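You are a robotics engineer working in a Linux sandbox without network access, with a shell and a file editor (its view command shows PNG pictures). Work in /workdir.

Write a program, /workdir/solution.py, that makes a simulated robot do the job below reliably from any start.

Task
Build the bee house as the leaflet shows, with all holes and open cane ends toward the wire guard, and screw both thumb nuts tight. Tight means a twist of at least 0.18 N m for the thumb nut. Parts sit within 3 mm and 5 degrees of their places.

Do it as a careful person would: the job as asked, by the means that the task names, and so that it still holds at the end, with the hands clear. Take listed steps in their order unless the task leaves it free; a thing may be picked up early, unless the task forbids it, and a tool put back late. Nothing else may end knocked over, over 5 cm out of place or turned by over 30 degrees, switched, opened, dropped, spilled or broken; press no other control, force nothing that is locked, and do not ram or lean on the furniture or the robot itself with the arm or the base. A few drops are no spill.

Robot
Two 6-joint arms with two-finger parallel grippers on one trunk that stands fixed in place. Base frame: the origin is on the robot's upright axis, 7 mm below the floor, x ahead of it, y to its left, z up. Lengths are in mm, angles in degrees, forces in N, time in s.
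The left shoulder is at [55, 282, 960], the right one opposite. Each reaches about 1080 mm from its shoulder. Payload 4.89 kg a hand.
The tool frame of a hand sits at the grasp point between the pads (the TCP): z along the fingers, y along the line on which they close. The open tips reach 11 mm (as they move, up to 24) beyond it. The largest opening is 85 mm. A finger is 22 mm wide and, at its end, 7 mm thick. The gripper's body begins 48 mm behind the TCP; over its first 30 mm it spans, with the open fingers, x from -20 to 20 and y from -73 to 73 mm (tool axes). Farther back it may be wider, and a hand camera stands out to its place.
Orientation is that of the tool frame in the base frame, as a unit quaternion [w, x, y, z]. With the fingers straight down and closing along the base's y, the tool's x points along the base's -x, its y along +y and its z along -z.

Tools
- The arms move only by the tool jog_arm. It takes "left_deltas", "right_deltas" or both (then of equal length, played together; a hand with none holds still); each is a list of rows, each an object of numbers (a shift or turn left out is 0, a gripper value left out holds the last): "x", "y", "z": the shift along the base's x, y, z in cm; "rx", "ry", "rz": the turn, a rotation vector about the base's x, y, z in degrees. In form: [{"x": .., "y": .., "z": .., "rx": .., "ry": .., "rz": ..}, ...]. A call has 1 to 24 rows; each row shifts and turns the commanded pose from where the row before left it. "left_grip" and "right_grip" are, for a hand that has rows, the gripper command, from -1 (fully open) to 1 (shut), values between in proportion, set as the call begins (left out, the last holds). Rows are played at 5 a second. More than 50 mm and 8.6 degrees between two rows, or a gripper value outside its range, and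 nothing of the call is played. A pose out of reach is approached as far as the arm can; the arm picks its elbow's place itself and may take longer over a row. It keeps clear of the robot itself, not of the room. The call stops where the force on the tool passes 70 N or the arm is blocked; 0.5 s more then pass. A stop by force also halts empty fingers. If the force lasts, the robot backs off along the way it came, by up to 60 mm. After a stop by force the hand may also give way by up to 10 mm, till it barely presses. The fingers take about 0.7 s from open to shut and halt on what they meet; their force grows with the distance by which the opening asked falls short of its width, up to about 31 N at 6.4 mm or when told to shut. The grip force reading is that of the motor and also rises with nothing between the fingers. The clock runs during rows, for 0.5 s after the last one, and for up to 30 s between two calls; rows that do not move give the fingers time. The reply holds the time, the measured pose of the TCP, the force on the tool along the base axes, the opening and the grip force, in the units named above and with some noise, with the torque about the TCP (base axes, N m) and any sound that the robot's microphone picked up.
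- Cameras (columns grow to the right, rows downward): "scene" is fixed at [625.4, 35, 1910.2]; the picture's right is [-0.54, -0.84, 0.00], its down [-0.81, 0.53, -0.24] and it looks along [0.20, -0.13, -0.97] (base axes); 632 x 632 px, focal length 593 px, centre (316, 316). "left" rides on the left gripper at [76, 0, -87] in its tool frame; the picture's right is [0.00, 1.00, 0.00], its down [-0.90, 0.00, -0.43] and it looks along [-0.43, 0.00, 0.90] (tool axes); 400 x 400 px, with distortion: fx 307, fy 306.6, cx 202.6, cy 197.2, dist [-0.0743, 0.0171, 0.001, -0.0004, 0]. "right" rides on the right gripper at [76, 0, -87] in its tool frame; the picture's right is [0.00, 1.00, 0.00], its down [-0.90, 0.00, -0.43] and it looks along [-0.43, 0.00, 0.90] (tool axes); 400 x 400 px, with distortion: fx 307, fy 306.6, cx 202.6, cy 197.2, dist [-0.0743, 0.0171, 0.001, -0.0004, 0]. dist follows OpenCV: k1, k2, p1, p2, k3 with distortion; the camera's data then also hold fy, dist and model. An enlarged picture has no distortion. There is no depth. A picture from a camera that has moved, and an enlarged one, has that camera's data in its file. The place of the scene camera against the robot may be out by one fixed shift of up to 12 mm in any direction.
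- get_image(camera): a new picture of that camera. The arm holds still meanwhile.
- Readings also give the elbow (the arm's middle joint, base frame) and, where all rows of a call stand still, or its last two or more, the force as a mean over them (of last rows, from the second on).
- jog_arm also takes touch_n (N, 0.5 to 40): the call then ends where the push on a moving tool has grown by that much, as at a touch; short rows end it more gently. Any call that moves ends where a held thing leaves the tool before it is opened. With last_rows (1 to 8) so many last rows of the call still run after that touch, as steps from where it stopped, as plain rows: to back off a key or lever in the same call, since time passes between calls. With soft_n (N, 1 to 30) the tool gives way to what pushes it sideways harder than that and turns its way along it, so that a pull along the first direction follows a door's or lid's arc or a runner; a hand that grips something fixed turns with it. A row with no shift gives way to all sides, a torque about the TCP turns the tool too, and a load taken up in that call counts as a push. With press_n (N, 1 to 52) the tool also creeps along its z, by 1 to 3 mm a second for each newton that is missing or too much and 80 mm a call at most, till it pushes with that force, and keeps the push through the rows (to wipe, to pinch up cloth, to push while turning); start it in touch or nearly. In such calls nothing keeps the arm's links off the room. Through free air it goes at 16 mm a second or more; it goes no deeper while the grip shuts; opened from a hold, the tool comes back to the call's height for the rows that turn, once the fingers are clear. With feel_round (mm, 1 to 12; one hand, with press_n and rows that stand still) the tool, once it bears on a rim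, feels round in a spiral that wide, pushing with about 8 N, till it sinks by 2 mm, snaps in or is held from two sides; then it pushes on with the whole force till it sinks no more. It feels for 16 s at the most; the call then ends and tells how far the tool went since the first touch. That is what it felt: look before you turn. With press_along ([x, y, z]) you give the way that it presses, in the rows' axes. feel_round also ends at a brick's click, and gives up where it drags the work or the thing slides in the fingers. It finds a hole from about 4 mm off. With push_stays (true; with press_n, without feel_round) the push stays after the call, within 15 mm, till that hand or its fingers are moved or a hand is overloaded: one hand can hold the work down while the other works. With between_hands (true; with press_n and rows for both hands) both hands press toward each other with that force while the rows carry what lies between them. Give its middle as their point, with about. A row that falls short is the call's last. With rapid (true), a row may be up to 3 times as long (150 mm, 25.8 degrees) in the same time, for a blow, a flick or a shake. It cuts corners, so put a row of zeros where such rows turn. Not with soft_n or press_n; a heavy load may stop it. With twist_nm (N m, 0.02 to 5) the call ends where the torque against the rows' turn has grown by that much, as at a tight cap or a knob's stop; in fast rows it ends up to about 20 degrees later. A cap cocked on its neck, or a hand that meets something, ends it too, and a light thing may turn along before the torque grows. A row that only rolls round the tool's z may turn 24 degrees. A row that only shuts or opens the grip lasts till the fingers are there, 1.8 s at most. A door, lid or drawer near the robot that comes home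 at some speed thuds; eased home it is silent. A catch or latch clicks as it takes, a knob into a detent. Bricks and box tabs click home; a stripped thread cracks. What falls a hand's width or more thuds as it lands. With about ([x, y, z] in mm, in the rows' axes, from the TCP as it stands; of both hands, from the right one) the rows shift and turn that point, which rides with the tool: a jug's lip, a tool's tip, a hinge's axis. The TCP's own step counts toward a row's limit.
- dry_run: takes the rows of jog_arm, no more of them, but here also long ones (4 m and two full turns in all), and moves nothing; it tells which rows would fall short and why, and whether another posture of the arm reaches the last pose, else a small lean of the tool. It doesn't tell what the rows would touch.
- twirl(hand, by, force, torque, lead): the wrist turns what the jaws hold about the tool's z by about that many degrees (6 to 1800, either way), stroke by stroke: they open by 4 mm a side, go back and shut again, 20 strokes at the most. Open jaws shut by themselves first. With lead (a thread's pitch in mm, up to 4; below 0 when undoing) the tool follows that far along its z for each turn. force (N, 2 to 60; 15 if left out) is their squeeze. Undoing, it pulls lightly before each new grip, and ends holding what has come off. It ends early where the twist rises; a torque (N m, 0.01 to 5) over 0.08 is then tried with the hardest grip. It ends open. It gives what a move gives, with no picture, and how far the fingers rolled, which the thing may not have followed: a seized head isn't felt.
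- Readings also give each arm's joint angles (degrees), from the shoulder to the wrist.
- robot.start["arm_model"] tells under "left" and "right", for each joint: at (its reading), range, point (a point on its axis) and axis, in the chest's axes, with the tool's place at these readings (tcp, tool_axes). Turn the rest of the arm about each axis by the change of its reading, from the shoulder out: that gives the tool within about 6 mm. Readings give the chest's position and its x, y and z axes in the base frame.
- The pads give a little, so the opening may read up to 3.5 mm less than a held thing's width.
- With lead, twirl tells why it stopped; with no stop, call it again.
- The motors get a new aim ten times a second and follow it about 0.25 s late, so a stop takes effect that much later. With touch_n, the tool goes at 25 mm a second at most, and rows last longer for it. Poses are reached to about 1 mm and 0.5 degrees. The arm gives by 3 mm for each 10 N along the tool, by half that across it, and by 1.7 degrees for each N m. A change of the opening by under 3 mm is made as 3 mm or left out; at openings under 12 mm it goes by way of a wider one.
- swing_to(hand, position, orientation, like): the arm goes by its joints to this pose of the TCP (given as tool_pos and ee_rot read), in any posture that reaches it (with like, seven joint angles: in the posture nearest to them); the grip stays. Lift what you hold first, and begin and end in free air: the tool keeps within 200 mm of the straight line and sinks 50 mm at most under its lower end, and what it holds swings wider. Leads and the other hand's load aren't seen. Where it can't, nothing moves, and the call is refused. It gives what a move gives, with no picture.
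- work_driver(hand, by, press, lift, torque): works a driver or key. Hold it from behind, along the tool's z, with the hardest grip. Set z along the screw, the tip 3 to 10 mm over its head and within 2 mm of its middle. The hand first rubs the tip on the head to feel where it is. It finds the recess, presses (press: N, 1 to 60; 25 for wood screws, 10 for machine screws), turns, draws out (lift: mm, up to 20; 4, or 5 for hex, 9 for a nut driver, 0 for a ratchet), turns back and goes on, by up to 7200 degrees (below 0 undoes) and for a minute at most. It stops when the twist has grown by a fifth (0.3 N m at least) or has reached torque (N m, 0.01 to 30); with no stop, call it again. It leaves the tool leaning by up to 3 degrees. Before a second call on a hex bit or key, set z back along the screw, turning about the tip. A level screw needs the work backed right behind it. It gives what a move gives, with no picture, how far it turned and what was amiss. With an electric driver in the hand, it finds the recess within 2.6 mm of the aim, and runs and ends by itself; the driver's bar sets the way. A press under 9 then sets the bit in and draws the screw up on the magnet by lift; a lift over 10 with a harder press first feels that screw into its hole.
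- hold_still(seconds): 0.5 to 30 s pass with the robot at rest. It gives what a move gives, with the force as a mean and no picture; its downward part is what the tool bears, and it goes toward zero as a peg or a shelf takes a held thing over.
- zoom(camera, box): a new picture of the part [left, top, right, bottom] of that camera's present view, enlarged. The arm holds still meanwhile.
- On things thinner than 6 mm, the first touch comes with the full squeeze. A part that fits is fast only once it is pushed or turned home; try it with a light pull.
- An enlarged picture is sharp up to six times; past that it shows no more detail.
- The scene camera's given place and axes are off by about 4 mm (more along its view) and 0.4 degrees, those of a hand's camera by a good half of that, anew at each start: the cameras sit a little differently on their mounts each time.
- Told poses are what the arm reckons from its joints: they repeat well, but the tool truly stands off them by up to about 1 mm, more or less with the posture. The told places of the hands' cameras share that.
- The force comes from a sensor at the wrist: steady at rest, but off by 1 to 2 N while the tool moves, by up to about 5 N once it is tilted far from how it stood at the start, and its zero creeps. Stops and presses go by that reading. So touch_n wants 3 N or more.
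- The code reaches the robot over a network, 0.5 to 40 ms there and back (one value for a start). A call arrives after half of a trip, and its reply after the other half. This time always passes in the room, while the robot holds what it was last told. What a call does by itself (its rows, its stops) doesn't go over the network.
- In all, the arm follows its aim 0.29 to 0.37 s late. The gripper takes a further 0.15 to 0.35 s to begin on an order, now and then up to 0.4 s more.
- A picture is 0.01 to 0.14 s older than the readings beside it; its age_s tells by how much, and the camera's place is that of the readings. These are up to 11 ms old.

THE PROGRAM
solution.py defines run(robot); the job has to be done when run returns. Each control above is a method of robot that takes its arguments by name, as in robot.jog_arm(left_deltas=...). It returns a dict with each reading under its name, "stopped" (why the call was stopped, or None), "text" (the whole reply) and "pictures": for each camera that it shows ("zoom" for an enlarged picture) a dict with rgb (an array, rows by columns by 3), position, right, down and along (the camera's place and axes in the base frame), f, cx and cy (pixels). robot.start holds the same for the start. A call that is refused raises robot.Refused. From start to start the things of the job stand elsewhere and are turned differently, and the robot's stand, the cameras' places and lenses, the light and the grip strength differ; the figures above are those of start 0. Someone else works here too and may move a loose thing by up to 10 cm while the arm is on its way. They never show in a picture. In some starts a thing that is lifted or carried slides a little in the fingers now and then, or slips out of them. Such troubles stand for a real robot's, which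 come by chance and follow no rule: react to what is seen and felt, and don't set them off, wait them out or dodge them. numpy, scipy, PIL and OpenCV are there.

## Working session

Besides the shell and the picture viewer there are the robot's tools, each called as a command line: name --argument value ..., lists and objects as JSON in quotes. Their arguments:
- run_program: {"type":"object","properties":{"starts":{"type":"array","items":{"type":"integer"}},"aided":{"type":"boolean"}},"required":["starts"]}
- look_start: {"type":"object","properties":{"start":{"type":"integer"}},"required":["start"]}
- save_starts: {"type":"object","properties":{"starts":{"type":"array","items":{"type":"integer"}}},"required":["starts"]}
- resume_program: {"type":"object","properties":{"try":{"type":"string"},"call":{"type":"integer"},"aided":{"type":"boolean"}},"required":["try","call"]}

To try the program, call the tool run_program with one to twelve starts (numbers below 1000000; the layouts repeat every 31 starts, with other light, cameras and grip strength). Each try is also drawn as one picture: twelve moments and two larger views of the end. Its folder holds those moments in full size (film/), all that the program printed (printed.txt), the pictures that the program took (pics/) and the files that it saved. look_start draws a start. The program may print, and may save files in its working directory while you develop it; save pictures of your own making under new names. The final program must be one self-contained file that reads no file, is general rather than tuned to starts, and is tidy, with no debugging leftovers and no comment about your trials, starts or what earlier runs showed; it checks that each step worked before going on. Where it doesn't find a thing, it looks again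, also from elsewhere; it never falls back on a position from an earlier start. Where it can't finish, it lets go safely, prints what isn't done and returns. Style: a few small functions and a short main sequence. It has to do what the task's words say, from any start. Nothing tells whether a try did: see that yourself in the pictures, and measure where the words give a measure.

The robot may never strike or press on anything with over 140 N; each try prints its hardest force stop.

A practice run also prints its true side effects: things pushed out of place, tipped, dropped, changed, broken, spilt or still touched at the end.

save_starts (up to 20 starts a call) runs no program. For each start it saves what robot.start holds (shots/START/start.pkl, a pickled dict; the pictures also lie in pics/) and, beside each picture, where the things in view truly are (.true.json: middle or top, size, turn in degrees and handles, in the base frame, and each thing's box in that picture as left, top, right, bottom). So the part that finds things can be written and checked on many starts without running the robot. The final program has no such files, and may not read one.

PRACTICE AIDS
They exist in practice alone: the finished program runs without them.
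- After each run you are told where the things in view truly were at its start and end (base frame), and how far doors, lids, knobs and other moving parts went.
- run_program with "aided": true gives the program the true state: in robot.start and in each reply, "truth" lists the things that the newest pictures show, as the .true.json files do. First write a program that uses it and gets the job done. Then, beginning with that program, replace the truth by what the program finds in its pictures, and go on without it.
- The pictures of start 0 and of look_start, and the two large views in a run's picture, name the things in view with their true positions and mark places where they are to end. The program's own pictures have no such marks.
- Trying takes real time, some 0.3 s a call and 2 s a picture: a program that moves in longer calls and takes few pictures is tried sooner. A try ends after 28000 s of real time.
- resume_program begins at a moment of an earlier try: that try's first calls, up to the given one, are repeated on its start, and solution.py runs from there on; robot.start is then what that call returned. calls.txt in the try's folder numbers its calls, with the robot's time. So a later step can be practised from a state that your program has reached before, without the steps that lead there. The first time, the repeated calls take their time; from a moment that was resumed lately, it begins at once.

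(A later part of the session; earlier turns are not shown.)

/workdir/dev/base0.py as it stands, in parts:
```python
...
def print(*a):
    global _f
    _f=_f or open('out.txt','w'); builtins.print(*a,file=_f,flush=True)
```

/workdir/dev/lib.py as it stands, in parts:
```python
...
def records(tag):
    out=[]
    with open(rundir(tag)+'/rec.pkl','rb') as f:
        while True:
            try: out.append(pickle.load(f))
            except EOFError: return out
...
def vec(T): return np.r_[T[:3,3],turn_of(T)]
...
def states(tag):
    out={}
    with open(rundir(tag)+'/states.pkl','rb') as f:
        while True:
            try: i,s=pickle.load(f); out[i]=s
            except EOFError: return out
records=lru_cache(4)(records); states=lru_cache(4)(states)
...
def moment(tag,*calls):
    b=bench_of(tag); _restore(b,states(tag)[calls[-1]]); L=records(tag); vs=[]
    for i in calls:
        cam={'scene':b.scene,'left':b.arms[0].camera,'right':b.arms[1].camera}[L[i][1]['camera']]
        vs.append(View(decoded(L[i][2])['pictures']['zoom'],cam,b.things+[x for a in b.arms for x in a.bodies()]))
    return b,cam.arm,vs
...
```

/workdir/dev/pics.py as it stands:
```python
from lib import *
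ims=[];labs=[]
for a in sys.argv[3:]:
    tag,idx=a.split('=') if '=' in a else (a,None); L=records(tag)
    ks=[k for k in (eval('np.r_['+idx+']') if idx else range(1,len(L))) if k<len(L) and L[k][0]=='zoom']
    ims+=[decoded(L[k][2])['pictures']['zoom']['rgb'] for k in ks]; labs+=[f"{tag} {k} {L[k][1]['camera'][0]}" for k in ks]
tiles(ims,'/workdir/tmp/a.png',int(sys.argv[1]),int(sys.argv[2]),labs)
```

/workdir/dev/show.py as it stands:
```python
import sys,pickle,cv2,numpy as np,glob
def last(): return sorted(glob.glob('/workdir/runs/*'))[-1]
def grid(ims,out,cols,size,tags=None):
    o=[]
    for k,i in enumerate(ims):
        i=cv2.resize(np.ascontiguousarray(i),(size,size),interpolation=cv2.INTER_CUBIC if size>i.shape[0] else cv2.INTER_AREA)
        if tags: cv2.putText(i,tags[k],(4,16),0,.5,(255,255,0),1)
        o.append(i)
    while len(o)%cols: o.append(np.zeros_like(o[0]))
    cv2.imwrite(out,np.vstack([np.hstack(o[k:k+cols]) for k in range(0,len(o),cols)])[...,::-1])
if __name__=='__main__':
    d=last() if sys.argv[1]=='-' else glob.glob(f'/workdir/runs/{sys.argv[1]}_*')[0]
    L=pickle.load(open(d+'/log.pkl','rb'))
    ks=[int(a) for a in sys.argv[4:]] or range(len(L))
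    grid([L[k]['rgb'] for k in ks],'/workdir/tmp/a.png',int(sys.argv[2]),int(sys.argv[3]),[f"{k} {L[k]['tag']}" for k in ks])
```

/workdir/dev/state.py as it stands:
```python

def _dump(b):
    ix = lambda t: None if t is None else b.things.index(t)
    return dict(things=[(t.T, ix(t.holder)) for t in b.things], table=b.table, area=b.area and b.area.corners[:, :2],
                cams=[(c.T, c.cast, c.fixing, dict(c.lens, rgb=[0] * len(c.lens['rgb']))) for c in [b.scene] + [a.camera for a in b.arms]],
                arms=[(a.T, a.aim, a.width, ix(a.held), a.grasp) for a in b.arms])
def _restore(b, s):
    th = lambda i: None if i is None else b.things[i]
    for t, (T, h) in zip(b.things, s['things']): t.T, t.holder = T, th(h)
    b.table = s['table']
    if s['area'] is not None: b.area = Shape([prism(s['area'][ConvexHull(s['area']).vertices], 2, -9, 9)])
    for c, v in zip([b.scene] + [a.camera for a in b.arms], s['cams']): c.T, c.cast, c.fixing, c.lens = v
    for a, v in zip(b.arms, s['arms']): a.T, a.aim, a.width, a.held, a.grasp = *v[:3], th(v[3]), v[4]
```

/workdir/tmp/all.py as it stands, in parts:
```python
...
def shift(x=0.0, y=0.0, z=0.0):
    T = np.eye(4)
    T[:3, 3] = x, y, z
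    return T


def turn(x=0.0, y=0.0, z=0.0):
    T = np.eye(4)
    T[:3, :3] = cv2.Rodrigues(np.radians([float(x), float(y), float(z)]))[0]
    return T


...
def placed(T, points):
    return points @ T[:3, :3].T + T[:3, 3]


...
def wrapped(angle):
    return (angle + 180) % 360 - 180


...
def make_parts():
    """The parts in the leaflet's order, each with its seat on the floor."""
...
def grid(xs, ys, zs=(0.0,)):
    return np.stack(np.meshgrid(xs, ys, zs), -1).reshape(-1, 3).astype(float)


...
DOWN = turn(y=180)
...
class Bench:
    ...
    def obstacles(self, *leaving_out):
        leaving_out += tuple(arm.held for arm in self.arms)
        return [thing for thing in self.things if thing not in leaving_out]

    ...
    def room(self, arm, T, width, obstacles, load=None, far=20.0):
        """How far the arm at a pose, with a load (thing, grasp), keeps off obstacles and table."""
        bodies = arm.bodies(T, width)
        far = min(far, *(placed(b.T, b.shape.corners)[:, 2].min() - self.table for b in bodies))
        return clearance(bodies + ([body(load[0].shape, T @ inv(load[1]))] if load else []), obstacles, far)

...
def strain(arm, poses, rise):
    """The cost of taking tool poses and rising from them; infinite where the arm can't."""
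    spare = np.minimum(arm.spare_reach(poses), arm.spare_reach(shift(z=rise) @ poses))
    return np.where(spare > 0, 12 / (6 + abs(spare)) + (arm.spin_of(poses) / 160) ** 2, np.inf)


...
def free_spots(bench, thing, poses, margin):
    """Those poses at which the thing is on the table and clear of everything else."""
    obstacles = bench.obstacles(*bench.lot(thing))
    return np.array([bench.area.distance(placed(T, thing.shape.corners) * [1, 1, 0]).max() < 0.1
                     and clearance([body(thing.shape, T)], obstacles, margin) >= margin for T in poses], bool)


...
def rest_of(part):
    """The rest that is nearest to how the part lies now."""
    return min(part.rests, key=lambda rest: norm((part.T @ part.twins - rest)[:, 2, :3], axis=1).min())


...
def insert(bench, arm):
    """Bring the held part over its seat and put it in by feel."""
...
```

```bash
cd /workdir && cat > tmp/t1.py <<'E'
import sys; sys.path.insert(0,"/workdir/dev")
from lib import *
for tag in ('023:77','023:74'):
    k=max(states(tag)); b,arm,vs=moment(tag,k); p=arm.held; rest=rest_of(p); print(p.name,vec(rest),vec(inv(DOWN)@arm.grasp),arm.width)
    places = grid(np.arange(500, 1100, 30), np.arange(-720, 721, 30), [b.table])
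    spots = np.array([shift(*place) @ turn(z=47 * k + yaw) @ rest for k, place in enumerate(places) for yaw in (0, 90, 180, 270)])
    spots = spots[free_spots(b, p, spots, 12)]; c=strain(arm,spots@arm.grasp,45); print(len(spots),np.isfinite(c).sum())
    print([round(float(b.room(arm,shift(z=10)@S@arm.grasp,arm.width+4,b.obstacles(p),far=10)),1) for S in spots[np.isfinite(c)][:20]])
E
python tmp/t1.py; grep -B12 -m1 'shifted too far' runs/023_start74/out.txt; grep -B9 -m1 'shifted too far' runs/023_start70/out.txt; grep -v either runs/023_start80/out.txt | cut -c1-220 | head -50
```

```text
green tray [0. 0. 0. 0. 0. 0.] [ 91.    27.12 -47.88   9.39   9.39 -89.64] 22.0
0 0
[]
thin cane [0.  0.  6.5 0.  0.  0. ] [ -0.07  21.37 -20.59   9.29  -9.29  89.63] 13.0
540 189
[10.0, 10.0, 10.0, 10.0, 10.0, 10.0, 10.0, 6.7, 10.0, 10.0, 8.2, 10.0, 10.0, 10.0, 10.0, 10.0, 10.0, 10.0, 10.0, 10.0]
[310 738s] direct thin cane right 1.9 [  0.    20.8   21.36  -9.42  -9.42 -89.64]
[315 752s] confirm thin cane 0.88 [ 0.4  -0.26  0.12 -0.    0.01 -0.1 ]
[316 754s] settled 0 [-0.01 -0.17  0.37  0.03 -0.27  0.11]
[317 756s] lowered 24 left 0.39999999999997726 [ 0.4 -0.1 -0.9] [0.03 0.03 0.02]
[318 758s] gripped 13.0 [ 0.5  0.1 -0.8] [0.07 0.07 0.05]
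[323 769s] recheck thin cane 0.84 0.8 [-0.01  1.48  1.27  0.79 -0.04 -0.03]
[323 769s] confirm floor 0.71 [ 0.11 -1.26  1.94 -0.18 -0.02 -0.13]
[324 772s] settled 0 [-0.04  0.45 -0.06  0.31  0.15 -0.08]
[325 775s] lowered 30.0 left 5.899999999999977 [ 0.6  0.4 -0.3] [-0.01  0.03  0.05]
[325 775s] BLOCKED thin cane 0 0 0 [-0.03 -0.06  3.84 -0.31 -0.15  0.08]
[328 778s] recheck thin cane 0.54 0.83 [ 0.04  3.05  0.91  6.    0.03 -0.13]
[328 778s] confirm floor 0.7 [ 0.01 -0.02 -0.13  0.   -0.01  0.02]
[328 778s] TROUBLE thin cane the thin cane has shifted too far in the fingers [821.53   8.63 898.49]
[293 663s] seated? thin cane [ 0.4   0.16 -0.02 -0.   -0.    0.21]
[293 663s] seated? thin cane [ -86.39 -188.59 -100.06    0.03   -0.13  161.13]
[293 663s] direct thin cane right 3.0 [ -0.   -20.8   21.36   9.42   9.42 -89.64]
[295 668s] confirm thin cane 0.8 [-0.09 -1.9   0.16 -0.    0.    0.03]
[296 670s] settled 0 [-0.1   0.42 -0.2  -0.43 -0.19 -0.24]
[297 672s] lowered 24 left -0.20000000000004547 [-0.7  0.   0.1] [ 0.   -0.1   0.02]
[298 674s] gripped 12.8 [-0.8 -0.1  0.1] [ 0.01 -0.12  0.02]
[303 686s] recheck thin cane 0.65 0.8 [-0.04  1.51 -6.73 10.05  0.1   0.06]
[303 686s] confirm floor 0.79 [ 1.27  0.39  0.31  0.2  -0.38 -0.1 ]
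[303 686s] TROUBLE thin cane the thin cane has shifted too far in the fingers [944.1  -91.66 899.46]
[3 10s] coarse scene leaflet 0.84
[3 10s] coarse scene roof 0.84
[3 10s] coarse scene floor 0.81
[3 10s] coarse scene cane rack 0.57
[3 10s] coarse scene green tray 0.71
[3 10s] coarse scene yellow tray 0.7
[3 10s] coarse scene blue tray 0.66
[3 10s] coarse scene panel stand 0.81
[3 10s] coarse scene drilled block 0.81
[3 10s] coarse scene drilled block 0.81
[3 10s] coarse scene thumb nut 0.77
[3 10s] coarse scene thumb nut 0.16
[6 46s] coarse right thumb nut 0.71
[18 68s] inspect blue tray left 0.78 [ 679.74   92.33   -9.97   -0.      0.   -101.97] False
[23 80s] mount left [ 1.24  1.19 -3.71 -0.18 -0.16 -0.06] [np.float64(0.79), np.float64(0.84), np.float64(0.88)] 730.1496675577404
[34 101s] inspect roof right 0.95 [ 780.42 -602.97  -10.07    0.     -0.     82.75] False
[39 114s] mount right [ 1.06 -0.06  3.85  0.07  0.04 -0.11] [np.float64(0.95), np.float64(0.83), np.float64(0.93)] 729.946688035144
[41 119s] inspect thumb nut right 0.76 [ 593.28 -671.62    0.     -0.      0.    -81.58] True
[43 123s] inspect thumb nut right 0.35 [ 593.21 -671.28   -0.     -0.     -0.    -96.84] True
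[45 128s] inspect roof right 0.95 [ 779.84 -603.09    0.      0.      0.     82.82] True
[47 133s] inspect drilled block right 0.85 [ 595.25 -561.74   -0.     -0.      0.     -9.51] True
[49 139s] inspect drilled block right 0.82 [ 558.07 -427.73   -0.      0.      0.     67.24] True
[52 146s] inspect floor right 0.89 [ 837.18 -303.54    0.      0.      0.      2.89] True
[54 151s] inspect cane rack right 0.51 [ 640.25 -236.84    0.      0.     -0.     78.55] True
[58 165s] inspect yellow tray left 0.82 [ 945.23  -38.03   -0.      0.      0.   -102.56] True
[63 181s] inspect green tray right 0.8 [807.72  18.06   0.    -0.     0.   -96.06] True
[67 194s] inspect blue tray left 0.81 [ 679.61   91.91    0.      0.      0.   -101.93] True
[69 200s] inspect panel stand left 0.75 [977.73 173.42   0.     0.    -0.   -15.52] True
[72 207s] FIND thumb nut scene 0.51 [ 579 -676    0    0    0  -90] 0.50 [ 561 -677   14   65   75   75] 0.33 [ 579 -679   15  127  127    0] 0.48 [ 579 -676    0    0   -1  -90] 0.38 [ 906 -120   32   18  115  121] 0.44
[76 237s] inspect thumb nut right 0.16 [ 590.31 -680.16    3.28  -36.42  -16.42  -78.05] True
[80 251s] inspect thumb nut right 0.06 [ 593.94 -675.98   22.04   77.11  -98.47  -76.75] True
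[84 264s] inspect thumb nut right 0.05 [ 595.4  -674.78   -0.16   -4.59  -17.16  -96.57] True
[87 275s] FIND thumb nut right 0.13 [ 977 -424    0    0    0  -90] 0.30 [ 606 -683   14   45  -98  -98] 0.00 [   0    0 -730    0    0    0] 0.21 [ 636 -378   10    0    0  -90] 0.26 [ 610 -665   13   76  -53  -55] 0.15
[91 289s] inspect thumb nut right 0.2 [ 593.19 -671.46    0.26   -0.92   -0.29 -148.71] True
[96 309s] inspect thumb nut right 0.31 [ 593.04 -671.39    0.29   -0.22    0.13  -75.34] True
[101 330s] inspect thumb nut right 0.21 [ 635.94 -379.73   13.25  -53.99  -29.13  -69.11] True
[104 343s] FIND thumb nut right 0.20 [1015 -177    0    0    0  -90] 0.35 [ 982 -382   14   71   67   67] 0.11 [890 -24  15 127 127   0] 0.49 [ 933 -295  167    0    3  -90] 0.35 [ 930 -304  115   90    1    0] 0.26 [ 67
[109 363s] inspect thumb nut right 0.0 [ 974.9  -309.29  140.09  -25.25   41.05  -77.37] False
[115 383s] inspect thumb nut right 0.2 [1009.89 -361.04   37.34   62.74  -79.95  -84.13] True
[119 397s] inspect thumb nut right 0.0 [ 958.09 -324.7   155.56   94.59   -1.39   -0.48] False
[121 408s] FIND thumb nut right 0.19 [ 995 -301    0    0    0  -90] 0.53 [1037 -122   14   90    1    1] 0.31 [1037 -129   15  127  127    0] 0.25 [ 657 -201   18   -1   -1  -90] 0.40 [ 678 -131   32   89   -9   -9] 0.1
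[127 434s] inspect thumb nut right 0.26 [1045.27 -123.87   18.27  103.84  -10.25   -7.96] True
[131 453s] inspect thumb nut right 0.36 [ 684.45 -135.22   23.36   86.52   -9.25   -9.1 ] True
[137 475s] inspect thumb nut right 0.0 [1042.53 -168.05   21.8   -98.33  -92.65    8.96] True
[142 496s] FIND thumb nut left 0.27 [1184 -154    0    0    0  -90] 0.39 [ 957  391   14   34 -108 -108] 0.23 [1192 -158   15  127  127    0] 0.22 [1180 -154   -1    0    0  -90] 0.51 [949  43  26  89  -7  -7] 0.18 [1193
[150 525s] inspect thumb nut right 0.29 [955.68  41.83  16.29   7.21  94.77 142.91] True
[157 556s] inspect thumb nut left 0.0 [916.8  359.73   8.12  -2.1  156.47  66.65] False
[164 582s] inspect thumb nut right 0.0 [1218.68 -205.67    9.69  -19.06   24.38  -89.59] False
[168 602s] FIND thumb nut left 0.21 [926 618   0   0   0 -90] 0.12 [751 394  14  89 -12 -12] 0.46 [906 674  15 127 127   0] 0.20 [980   4  11   0   0 -90] 0.06 [798 384  16  90 -12 -12] 0.40 [905 674  16 127 127  -1]
[173 635s] inspect thumb nut left 0.0 [897.77 661.56  22.83 -72.35 -67.63  55.5 ] False
```

```bash
cd /workdir && cat > dev/errs.py <<'E'
# true seat errors of the parts listed in the last truth of aided runs
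from lib import *
allerr={}
for d in sorted(glob.glob(f'/workdir/runs/{sys.argv[1]}_*')):
    L=records(d.split('/')[-1]); tr=[r['truth'] for n,k,r in L if r.get('truth') and len(r['truth'])==16 and 'floor' in r['truth'][0]['name']][-1]
    F=shift(*tr[0]['centre'])@turn(z=tr[1]['yaw']+wrapped(2*(tr[0]['yaw']-tr[1]['yaw']))/2)@shift(z=-88.8); parts=make_parts(); out=[]
    for x in tr[1:]:
        c=placed(inv(F),np.array(x['centre'])); e=min((c-placed(p.seat,p.shape.middle) for p in parts if p.name.split()[-1] in x['name']),key=norm)
        if norm(e)<15: allerr.setdefault(x['name'],[]).append(e)
        out.append(round(float(norm(e)),1))
    print(d[-3:],out)
for n,e in allerr.items(): print(n,len(e),np.mean(e,0),np.std(e,0),np.min(e,0),np.max(e,0))
E
cd dev; python errs.py 023; python pics.py 3 600 023:80=3:7 023:80=72:73 2>&1 | tail -3
```

```text
t62 [1.4, 1.1, 1.9, 1.0, 0.9, 0.3, 0.6, 0.6, 1.0, 0.5, 0.8, 1.4, 1.5, 1.0, 0.8]
t64 [1.3, 1.2, 1.2, 1.3, 0.8, 1.7, 0.9, 1.6, 0.3, 0.6, 0.4, 0.3, 1.1, 0.8, 0.6]
t65 [1.3, 1.5, 1.9, 1.6, 2.1, 1.0, 0.9, 1.1, 1.4, 1.0, 1.5, 1.4, 1.4, 1.5, 1.1]
t70 [0.8, 2.4, 1.2, 0.8, 1.2, 0.8, 1.2, 1.0, 1.0, 0.5, 1.8, 1.0, 0.8, 0.9, 0.8]
t72 [0.2, 0.9, 0.6, 1.0, 1.0, 1.0, 1.1, 0.7, 1.2, 2.1, 1.4, 1.8, 1.2, 0.8, 1.2]
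t74 [1.0, 0.4, 1.2, 1.0, 1.3, 1.2, 1.3, 1.5, 1.0, 1.1, 53.3, 1.6, 1.4, 1.3, 507.8]
t75 [1.3, 2.5, 1.6, 0.8, 1.4, 1.4, 1.0, 1.5, 0.3, 1.2, 1.5, 1.0, 1.1, 2.0, 1.1]
t77 [117.3, 250.8, 406.4, 223.9, 171.1, 150.5, 157.1, 190.3, 332.2, 189.2, 158.6, 152.3, 172.1, 212.9, 422.7]
t79 [1.6, 1.4, 1.2, 1.3, 1.0, 1.1, 1.2, 1.7, 1.0, 1.4, 1.3, 1.3, 1.1, 1.3, 1.1]
t80 [324.2, 273.8, 330.2, 288.7, 221.6, 186.2, 170.4, 180.8, 427.6, 242.4, 201.7, 176.0, 173.4, 194.5, 574.5]
t81 [1.0, 1.1, 1.2, 1.0, 0.7, 0.9, 1.3, 1.2, 0.3, 0.7, 1.5, 1.0, 0.7, 1.2, 1.5]
t82 [1.3, 1.3, 1.5, 1.3, 1.8, 1.6, 0.9, 1.1, 1.0, 1.4, 1.0, 1.0, 0.7, 1.4, 0.9]
nest tray 30 [ 0.   -0.45  0.33] [0.7  0.46 0.45] [-1.08 -1.31 -0.7 ] [1.   0.09 0.8 ]
drilled block 20 [-0.15 -0.91  0.4 ] [0.65 0.67 0.49] [-1.12 -2.24 -0.2 ] [1.18 0.24 0.8 ]
thick bamboo cane 40 [-0.04 -0.19  0.42] [0.7  0.71 0.48] [-1.57 -1.48 -0.2 ] [1.39 1.27 0.8 ]
thin bamboo cane 49 [ 0.28 -0.26  0.2 ] [0.81 0.76 0.3 ] [-1.4  -1.77 -0.7 ] [1.91 1.96 0.3 ]
back panel 9 [-0.29  0.15  0.38] [0.77 0.29 0.42] [-1.21 -0.23 -0.4 ] [1.09 0.81 0.6 ]
```

View /workdir/tmp/a.png

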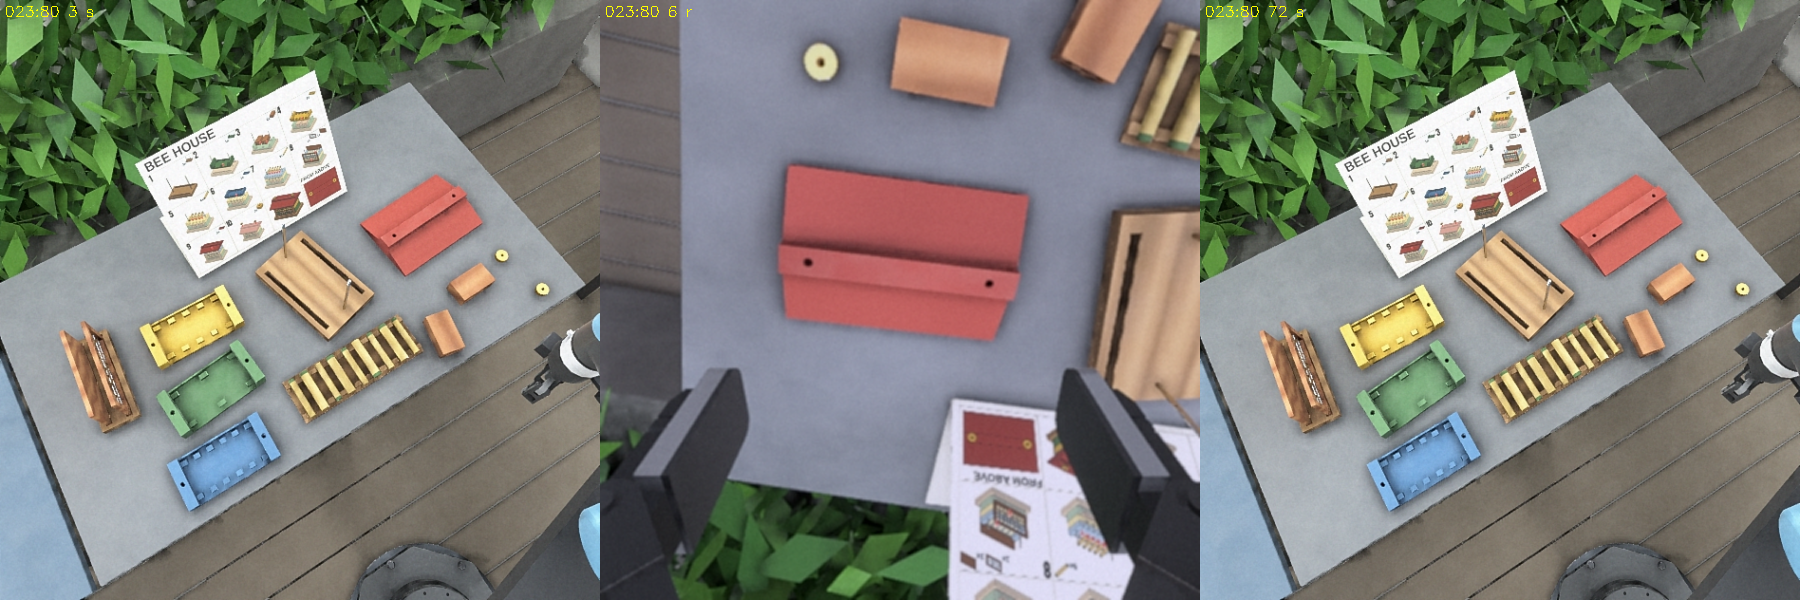

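```bash
cd /workdir && ls start0 start0/pics shots/0 shots/0/pics pics | head -40; cat start0/pics/000_scene.json | head -c 1500; echo; head -c 1500 shots/0/pics/*scene.true.json; grep -h 'seated? \(drilled\|.* tray\)' runs/023_*/out.txt | sed 's/.*seated? //; s/[][]//g' | awk '{if ($3*$3+$4*$4+$5*$5<100) {n[$1]++; s[$1]+=$4; q[$1]+=$4*$4; if($4<m[$1])m[$1]=$4}} END{for(k in n) print k, n[k], s[k]/n[k], sqrt(q[k]/n[k]), m[k]}'
```

```text
pics:

shots/0:
pics
start.pkl

shots/0/pics:
000_left.json
000_left.png
000_left.true.json
000_right.json
000_right.png
000_right.true.json
000_scene.json
000_scene.png
000_scene.true.json

start0:
pics

start0/pics:
000_left.json
000_left.png
000_right.json
000_right.png
000_scene.json
000_scene.png
{"position": [625.4, 35.0, 1910.2], "right": [-0.5431, -0.8396, 0.0], "down": [-0.8148, 0.527, -0.2417], "along": [0.2029, -0.1313, -0.9704], "f": 593.3, "cx": 316.0, "cy": 316.0, "age_s": 0.106}
{"time_s": 0.0, "things": [{"name": "bee house floor", "centre": [912.0, -150.0, 836.0], "size": [230.0, 150.0, 177.0], "yaw": 90.0, "tilt": 0, "foot_top_z": [747.0, 925.0], "box": [249, 228, 385, 350]}, {"name": "nest tray", "centre": [867.0, 122.0, 769.0], "size": [204.0, 100.0, 44.0], "yaw": -86.0, "tilt": 0, "foot_top_z": [747.0, 791.0], "box": [150, 325, 270, 432]}, {"name": "drilled block", "centre": [727.0, -415.0, 764.0], "size": [52.0, 90.0, 34.0], "yaw": -97.0, "tilt": 0, "foot_top_z": [747.0, 781.0], "box": [454, 266, 502, 320]}, {"name": "drilled block", "centre": [700.0, -532.0, 764.0], "size": [52.0, 90.0, 34.0], "yaw": -97.0, "tilt": 0, "foot_top_z": [747.0, 781.0], "box": [508, 247, 558, 300]}, {"name": "nest tray", "centre": [1042.0, 167.0, 762.0], "size": [204.0, 100.0, 30.0], "yaw": 1.0, "tilt": 0, "foot_top_z": [747.0, 777.0],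 "box": [99, 261, 197, 374]}, {"name": "thick bamboo cane", "centre": [725.0, -81.0, 762.0], "size": [18.0, 90.0, 18.0], "yaw": -86.0, "tilt": 11, "foot_top_z": [752.0, 773.0], "box": [323, 363, 357, 405]}, {"name": "thick bamboo cane", "centre": [729.0, -147.0, 762.0], "size": [18.0, 90.0, 18.0], "yaw": -86.0, "tilt": 11, "foot_top_z": [752.0, 773.0], "box": [350, 343, 385, 385]}, {"name": "thick bamboo cane", "centre": [733.0, -213.0, 762.0], "size": [18.0, 90.0, 18.0], "yaw": 94.0, "tilt": 11, "foot_top_z": [752.0, 773.0], "box": [376, 323, 411, 365]}, {"name": "thick bamboo cane", "centre": [737.0, -282.0, 762.0], "size": [18.0, 9yellow 10 0 0.095289 -0.09
drilled 20 -0.264 0.453167 -1.14
blue 10 -0.005 0.0494975 -0.06
green 10 -0.064 0.111445 -0.28
```

```bash
cd /workdir && cat > dev/moves.py <<'E'
# where things jumped between truths while not being held
from lib import *
for d in sorted(glob.glob(f'/workdir/runs/{sys.argv[1]}*')):
    L=records(d.split('/')[-1]); prev=None; out=[]
    for i,(n,k,r) in enumerate(L):
        t=r.get('truth')
        if t and 'floor' in t[0]['name']:
            if prev and (norm(np.subtract(prev['centre'],t[0]['centre']))>3 or abs(wrapped(prev['yaw']-t[0]['yaw']))>1): out.append((i,np.subtract(t[0]['centre'],prev['centre']).tolist(),t[0]['yaw']-prev['yaw']))
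            prev=t[0]
    print(d[-11:],out)
E
cd dev; python moves.py 023; python moves.py 019_start73; cd ..; grep -B6 -m1 TROUBLE runs/023_start77/out.txt | cut -c1-150;  grep '\] floor' runs/023_start77/out.txt; grep -B3 -m1 TROUBLE runs/019_start73/out.txt| cut -c1-150; grep -B4 -m1 TROUBLE runs/023_start62/out.txt| cut -c1-150;  grep -B5 -A12 -m1 TROUBLE runs/023_start72/out.txt| cut -c1-150
```

```text
023_start62 [(70, [-10.0, 21.0, 0.0], 24.0)]
023_start64 []
023_start65 []
023_start70 []
023_start72 []
023_start74 []
023_start75 [(87, [-44.0, 0.0, 0.0], 0.0)]
023_start77 [(71, [-22.0, 21.0, 0.0], 0.0)]
023_start79 [(70, [-32.0, 22.0, 0.0], 11.0)]
023_start80 []
023_start81 []
023_start82 []
019_start73 []
[79 236s] confirm green tray 0.89 [-0.08  0.22  0.41 -0.   -0.01 -0.03]
[80 239s] settled 0 [-0.3   0.16  0.42  0.14  0.04 -0.21]
[81 241s] lowered 24 left 0.20000000000004547 [-0.5 -0.1 -0.3] [ 0.01 -0.06  0.  ]
[82 242s] gripped 22.0 [-0.6 -0.3  0. ] [-0.04 -0.07  0.02]
[87 252s] recheck green tray 0.83 0.85 [-0.03  0.06 -0.1   0.07  0.04  0.02]
[87 252s] confirm floor 0.0 [ 0. -0. -0. -0.  0. -0.]
[87 252s] TROUBLE green tray the floor is not where it was [897.97  56.66 974.53]
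[64 184s] floor [-22.  22.   0.   0.   0.   0.] 86.95605624560626
[230 529s] gripped 21.8 [-1.4 -0.2  1.6] [ 0.09 -0.29 -0.07]
[235 540s] recheck blue tray 0.55 0.67 [ 0.    0.03 -0.17  0.08  0.04  0.01]
[235 540s] confirm floor 0.0 [-0.  0.  0. -0. -0. -0.]
[235 540s] TROUBLE blue tray the floor is not where it was [ 863.96 -112.9   965.05]
[238 578s] confirm blue tray 0.85 [-0.83  0.66 -0.61 -0.02  0.03  0.26]
[240 582s] settled 1 [ 0.31  0.5  -0.28  0.14 -0.26 -0.16]
[241 584s] lowered 24 left -0.09999999999990905 [-0.6 -0.6  0.2] [ 0.06 -0.11  0.02]
[242 586s] gripped 0.0 [-0.6 -0.5  0. ] [ 0.07 -0.1   0.02]
[242 586s] TROUBLE blue tray the fingers missed the blue tray [733.93 101.71 759.37]
[505 1196s] direct thumb nut right 1.0 [  0.69  -2.59  29.17  10.99  -8.43 104.57]
[508 1205s] confirm thumb nut 0.76 [-0.17  0.17  0.03  0.   -0.   -0.02]
[510 1208s] settled 1 [-0.1  -0.34 -0.44  0.06  0.1   0.19]
[511 1210s] lowered 24 left -0.40000000000009095 [ 0.1 -0.3  0.1] [-0.01  0.02  0.03]
[512 1212s] gripped 0.0 [ 0.  -0.2  0.5] [-0.01  0.03  0.03]
[512 1212s] TROUBLE thumb nut the fingers missed the thumb nut [ 861.24 -499.52  743.24]
[517 1224s] either [0.89]
[517 1224s] inspect floor right 0.89 [914.31  -7.07  -0.64  -0.01  -0.11 -78.03] True
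[520 1232s] either [0. 0. 0. 0.]
[520 1232s] inspect thumb nut right 0.0 [ 861.24 -499.52    0.03    0.      0.   -115.31] True
[523 1239s] FIND thumb nut scene 0.76 [ 810 -482    0    0    0  -90] 0.39 [ 814 -495   14   15 -120 -120] 0.37 [ 811 -483   15  127  127    0] 0.73 [
[527 1265s] either [0.84 0.36 0.   0.82]
[527 1265s] inspect thumb nut right 0.84 [ 810.19 -481.67    0.15   -0.2    -0.37  -89.45] True
[527 1265s] seated? thumb nut [ 351.68 -200.3  -164.67    0.     -0.15    0.  ]
[527 1265s] direct thumb nut right 1.0 [  0.69  -2.59  29.17  10.99  -8.43 104.57]
[529 1274s] confirm thumb nut 0.78 [-0.24 -0.07  0.03  0.   -0.   -0.04]
[530 1276s] settled 0 [-0.    0.32  0.1  -0.03  0.12  0.21]
[531 1278s] lowered 24 left 0.5 [ 0.1 -0.3  0.7] [0.02 0.06 0.04]
```

```bash
cd /workdir && grep -c BLOCKED runs/023_*/out.txt | tr '\n' ' '; grep -h BLOCKED runs/023_*/out.txt; grep -h 'seated? \(wire\|back\)' runs/023_*/out.txt | awk '$0 !~ /[0-9][0-9][0-9]\./' | cut -c1-100 | awk '{printf "%s ", $(NF-3)}'; echo; grep -h -A1 dipped runs/023_*/out.txt | grep -v '^--' | cut -c1-80 | paste - - | head -20;  grep -h 'confirm floor' runs/023_*/out.txt | awk '$5<0.6' | cut -c1-90
```

```text
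runs/023_start62/out.txt:1 runs/023_start64/out.txt:1 runs/023_start65/out.txt:1 runs/023_start70/out.txt:0 runs/023_start72/out.txt:4 runs/023_start74/out.txt:1 runs/023_start75/out.txt:5 runs/023_start77/out.txt:0 runs/023_start79/out.txt:4 runs/023_start80/out.txt:0 runs/023_start81/out.txt:0 runs/023_start82/out.txt:0 [463 1100s] BLOCKED thumb nut 0 0 0 [ 0.65 -0.71 12.81 -0.16 -0.3  -0.09]
[382 918s] BLOCKED back panel 0 0 0 [ 0.38  7.26 15.38  5.02 -0.57  0.1 ]
[423 1027s] BLOCKED roof 0 0 0 [ 0.33 -0.42 49.79 -0.01  0.   -0.19]
[342 820s] BLOCKED thin cane 0 0 0 [ 0.11 -0.57  4.21  0.26 -0.3  -0.18]
[348 830s] BLOCKED thin cane 0 0 0 [-0.3   0.17  4.24 -0.03 -0.25 -0.19]
[353 839s] BLOCKED thin cane 0 1.1 0 [ 0.9   0.2   3.85 -0.12 -0.2   0.16]
[387 916s] BLOCKED wire guard 0 0 0 [ 1.11 -6.76 15.13 -5.02 -1.06 -0.04]
[325 775s] BLOCKED thin cane 0 0 0 [-0.03 -0.06  3.84 -0.31 -0.15  0.08]
[418 1051s] BLOCKED back panel 0 0 0 [ 0.96  6.91 15.53  5.27 -0.62  0.05]
[431 1084s] BLOCKED back panel 0 0 0 [ 0.9   6.39 15.02  5.23 -0.69  0.31]
[488 1210s] BLOCKED thumb nut 0 0 0 [-0.73  0.03 11.49 -0.07 -0.29  0.01]
[510 1250s] BLOCKED thumb nut 0 0 0 [ 0.97 -0.61 11.55  0.21 -0.28  0.09]
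[515 1257s] BLOCKED thumb nut 0 0 0 [ 0.53 -0.92  9.68 -0.37  0.01 -0.34]
[415 956s] BLOCKED roof 0 0 0 [ 0.28 -0.02 50.47  0.05 -0.32  0.01]
[420 962s] BLOCKED roof 0 0 0 [-0.18 -0.31 50.51 -0.08 -0.12 -0.02]
[425 970s] BLOCKED roof 0 1.1 0 [ 0.76  1.05 32.34 -0.3  -0.27 -0.2 ]
[434 982s] BLOCKED roof 0 -1.1 0 [-0.33 -0.91 49.6   0.16 -0.03  0.09]
-0. -0. -0. -0. 0. -0. 0. -0. 0. -0. 0. 0. 0. -0. -0. 0. 0. -0. 
[388 932s] dipped -1 [ 0.02  0.09 -0.03]	[389 934s] slid [-0.19  0.    0.08] [-1.4 -0.9  2.5]
[415 997s] dipped -1 [ 0.11  0.04 -0.02]	[416 1000s] slid [-0.2   0.   -0.05] [-0.4 -0.6  0.7]
[335 808s] dipped -1 [ 0.01  0.03 -0.02]	[336 811s] slid [-0.22  0.01 -0.03] [ 1.6 -4.4  1.5]
[382 918s] dipped 1 [ 0.17 -0.07 -0.07]	[382 918s] BLOCKED back panel 0 0 0 [ 0.38  7.26 15.38  5.02 -0.57  0.1 ]
[394 950s] dipped 1 [ 0.04 -0.08 -0.05]	[395 952s] slid [ 0.21 -0.09 -0.06] [0.5 4.5 0. ]
[344 829s] dipped -1 [-0.07  0.    0.  ]	[345 831s] slid [-0.11  0.29 -0.03] [-3.4 -0.3  0.8]
[373 897s] dipped 1 [-0.07 -0.01 -0.01]	[374 900s] slid [ 0.01 -0.26  0.01] [ 2.9 -0.5 -0.8]
[374 850s] dipped -1 [ 0.    0.03 -0.02]	[375 853s] slid [-0.16 -0.06 -0.04] [ 1.4 -1.9  1.9]
[404 920s] dipped -1 [0.02 0.01 0.  ]	[405 923s] slid [-0.3  -0.11 -0.04] [ 3.5 -2.3  3.4]
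[387 916s] dipped -1 [-0.08 -0.14  0.08]	[387 916s] BLOCKED wire guard 0 0 0 [ 1.11 -6.76 15.13 -5.02 -1.06 -0.04]
[400 948s] dipped -1 [ 0.03  0.06 -0.02]	[401 951s] slid [-0.33 -0.03  0.01] [ 1.3 -4.6  0.2]
[428 1015s] dipped 1 [-0.03 -0.01  0.  ]	[429 1018s] slid [ 0.31  0.11 -0.06] [ 1.2  4.3 -0.2]
[376 946s] dipped 1 [ 0.06 -0.01  0.03]	[377 949s] slid [-0.01  0.01 -0.01] [-0.9 -0.6  0.3]
[418 1051s] dipped 1 [-0.05 -0.14  0.05]	[418 1051s] BLOCKED back panel 0 0 0 [ 0.96  6.91 15.53  5.27 -0.62  0.05]
[431 1084s] dipped 1 [ 0.05 -0.17  0.  ]	[431 1084s] BLOCKED back panel 0 0 0 [ 0.9   6.39 15.02  5.23 -0.69  0.31]
[446 1120s] dipped 1 [ 0.    0.09 -0.01]	[447 1123s] slid [ 0.3   0.02 -0.02] [ 1.   3.3 -0.4]
[366 836s] dipped -1 [0.03 0.05 0.03]	[367 838s] slid [ 0.02 -0.22 -0.04] [5.4 1.3 1.3]
[392 900s] dipped -1 [0.01 0.02 0.01]	[393 903s] slid [ 0.1  -0.49  0.02] [ 4.4  0.5 -0.8]
[315 712s] dipped -1 [-0.03  0.04  0.02]	[316 714s] slid [-0.09 -0.01 -0.03] [-1.8 -3.7  0.2]
[356 817s] dipped 1 [ 0.   -0.08 -0.03]	[357 820s] slid [ 0.34 -0.15 -0.07] [0.7 5.1 1.1]
[384 928s] confirm floor 0.59 [-0.19 -1.19 -0.64  0.02 -0.02  0.05]
[87 252s] confirm floor 0.0 [ 0. -0. -0. -0.  0. -0.]
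[310 699s] confirm floor 0.54 [ 0.41  0.03  0.14  0.16 -0.07 -0.14]
```

```bash
cd /workdir && cat tmp/body.py; cat runs/022_start64/out.txt | cut -c1-200 | head -30
```

```text
def probe(b):
    g,p=b.of_kind('panel'); g.T=np.array([[-0.9771, -0.0, 0.2126, 919.9789], [0.2126, -0.0, 0.9771, 145.3242], [-0.0, 1.0, 0.0, 736.1868], [0.0, 0.0, 0.0, 1.0]]); g.T[:3,:3]=Rotation.from_matrix(g.T[:3,:3]).as_matrix(); g.holder=None
    arm=b.arms[0]
    def see(g,t,r=40):
        v=b.look(arm.camera); before=g.T
        poses=[shift(*g.middle)@turn(z=y)@shift(*-g.middle)@g.T for y in range(-45,46,3)]
        m=best_guess([v],[g],guesses([v],[g],poses,grid(range(-r,r+1,3),range(-r,r+1,3)),6))
        note(t,round(m,2),g.middle,round(bearing(g.T[:3,0]),1),arm.T[:3,3],arm.force,arm.torque,arm.width)
    def rub(g,yaw,rate,press,r=12):
        T=min([grasp_at(g.middle+4.5*UP,bearing(g.T[:3,0])+f,l,85,0).G for f in (90,270) for l in (0,)],key=lambda T:strain(arm,T,45))
        b.travel(arm,shift(z=30)@T,85); arm.lower(36,5); A=arm.aim
        n=8*max(1,round(abs(yaw)/rate/(6.1*r)))
        poses=[moved(A,np.r_[r*np.sin(k*np.pi/4),r*(np.cos(k*np.pi/4)-1),0,0,0,yaw*k/n]) for k in range(1,n+1)]
        y0=bearing(g.T[:3,0]); s=arm.jog([A]*3+poses,press_n=press,press_along=[0,0,-1]); note('  f',arm.force,arm.torque); arm.jog(line(arm.aim,shift(z=60)@arm.aim,12)+[shift(z=60)@arm.aim]); arm.aim=arm.T
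        g.T=shift(*g.middle)@turn(z=yaw/2)@shift(*-g.middle)@g.T
        see(g,'rub %s'%[yaw,rate,press,r,s]); note('   followed',round(wrapped(bearing(g.T[:3,0])-y0),1))
    rub(g,12,0.2,15); 
    arm.lower(66,5); arm.jog(line(arm.aim,shift(-20,-50)@arm.aim,10),press_n=6,press_along=[0,0,-1]); arm.jog(line(arm.aim,shift(z=60)@arm.aim,12)+[shift(z=60)@arm.aim]); arm.aim=arm.T; see(g,'drag',70)
    rub(g,40,0.2,15); rub(g,-40,0.4,15); rub(g,-40,0.2,7); rub(g,40,0.4,25)
    locate(b,b.stand); like,arm,grasp,T=direct_way(b,p); pick(b,p,arm,grasp,T)
    spot=shift(670,190,b.table+3)@turn(z=bearing(p.T[:3,0])); spot=moved(spot,np.r_[0,0,0,20,0,0])
    b.travel(arm,spot@arm.grasp); arm.let_go(85,45)
    p.T=shift(670,190,b.table+4.5)@turn(x=90); b.travel(arm,shift(690,135,b.table+120)@DOWN); see(p,'flat')
    rub(p,30,0.2,15); rub(p,-30,0.4,15); rub(p,30,0.2,7); rub(p,-30,0.4,25); rub(p,30,0.1,15)
[2 740s] lowered 36 left 1.6000000000000227 [-0.2  0.   3.5] [ 0.02  0.11 -0.01]
[3 742s]   f [-5.4 -4.4 17.7] [ 0.03  0.45 -0.05]
[5 745s] rub [12, 0.2, 15, 12, None] 0.82 [931.52 199.05 736.19] 179.4 [932.4 198.9 797.2] [ 1.3  0.1 -1. ] [-0.02  0.17 -0.01] 85.1
[5 745s]    followed 11.7
[6 749s] lowered 66 left 16.59999999999991 [1.5 0.3 0.4] [-0.03  0.15  0.01]
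[9 754s] drag 0.85 [912.88 151.29 736.19] 179.4 [912.  148.5 804.5] [ 1.2 -0.5 -1.3] [ 0.05  0.18 -0.01] 85.1
[12 765s] lowered 36 left 2.400000000000091 [0.6 0.1 4. ] [-0.02  0.22 -0.01]
[14 772s]   f [-4.8 -3.  17.3] [-0.05  0.21 -0.16]
[16 775s] rub [40, 0.2, 15, 12, None] 0.65 [914.17 149.2  736.19] -142.0 [913.4 151.4 797. ] [ 1.2  0.1 -0.6] [-0.02  0.14 -0.02] 85.1
[16 775s]    followed 38.6
[18 781s] lowered 36 left 1.5 [0.7 0.4 3. ] [-0.1   0.23 -0.01]
[19 784s]   f [-3.3 -2.2 15.2] [0.03 0.27 0.29]
[21 786s] rub [-40, 0.4, 15, 12, None] 0.8 [914.22 149.07 736.2 ] -178.6 [913.7 149.8 797.6] [ 0.7  0.3 -0.5] [-0.06  0.08 -0.01] 85.1
[21 786s]    followed -36.5
[23 792s] lowered 36 left 2.599999999999909 [0.2 0.9 3.6] [-0.08  0.15  0.02]
[25 799s]   f [-2.9 -2.1  8.9] [0.06 0.14 0.1 ]
[27 802s] rub [-40, 0.2, 7, 12, None] 0.56 [913.56 148.25 736.2 ] 142.4 [914.1 148.7 803.2] [ 1.2  0.3 -0.8] [-0.06  0.15 -0.01] 85.1
[27 802s]    followed -39.0
[30 813s] lowered 36 left 1.7000000000000455 [-0.1  0.5  3.3] [-0.03  0.12  0.01]
[31 816s]   f [-7.1 -2.5 27.3] [-0.03  0.33 -0.45]
[33 819s] rub [40, 0.4, 25, 12, None] 0.82 [913.81 142.96 736.2 ] 175.8 [913.6 148.7 790.2] [ 1.3  0.2 -0.8] [-0.05  0.15  0.  ] 85.1
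[33 819s]    followed 33.4
[35 824s] either [0.84 0.42]
[35 824s] inspect panel stand left 0.84 [837.01 348.35   0.    -0.     0.     5.15]
[35 824s] Traceback (most recent call last):
  File "solution.py", line 1703, in run
    try: _run(_Rec(robot))
         ~~~~^^^^^^^^^^^^^
  File "solution.py", line 1671, in run
    def run(robot): probe(resumed(robot))
```

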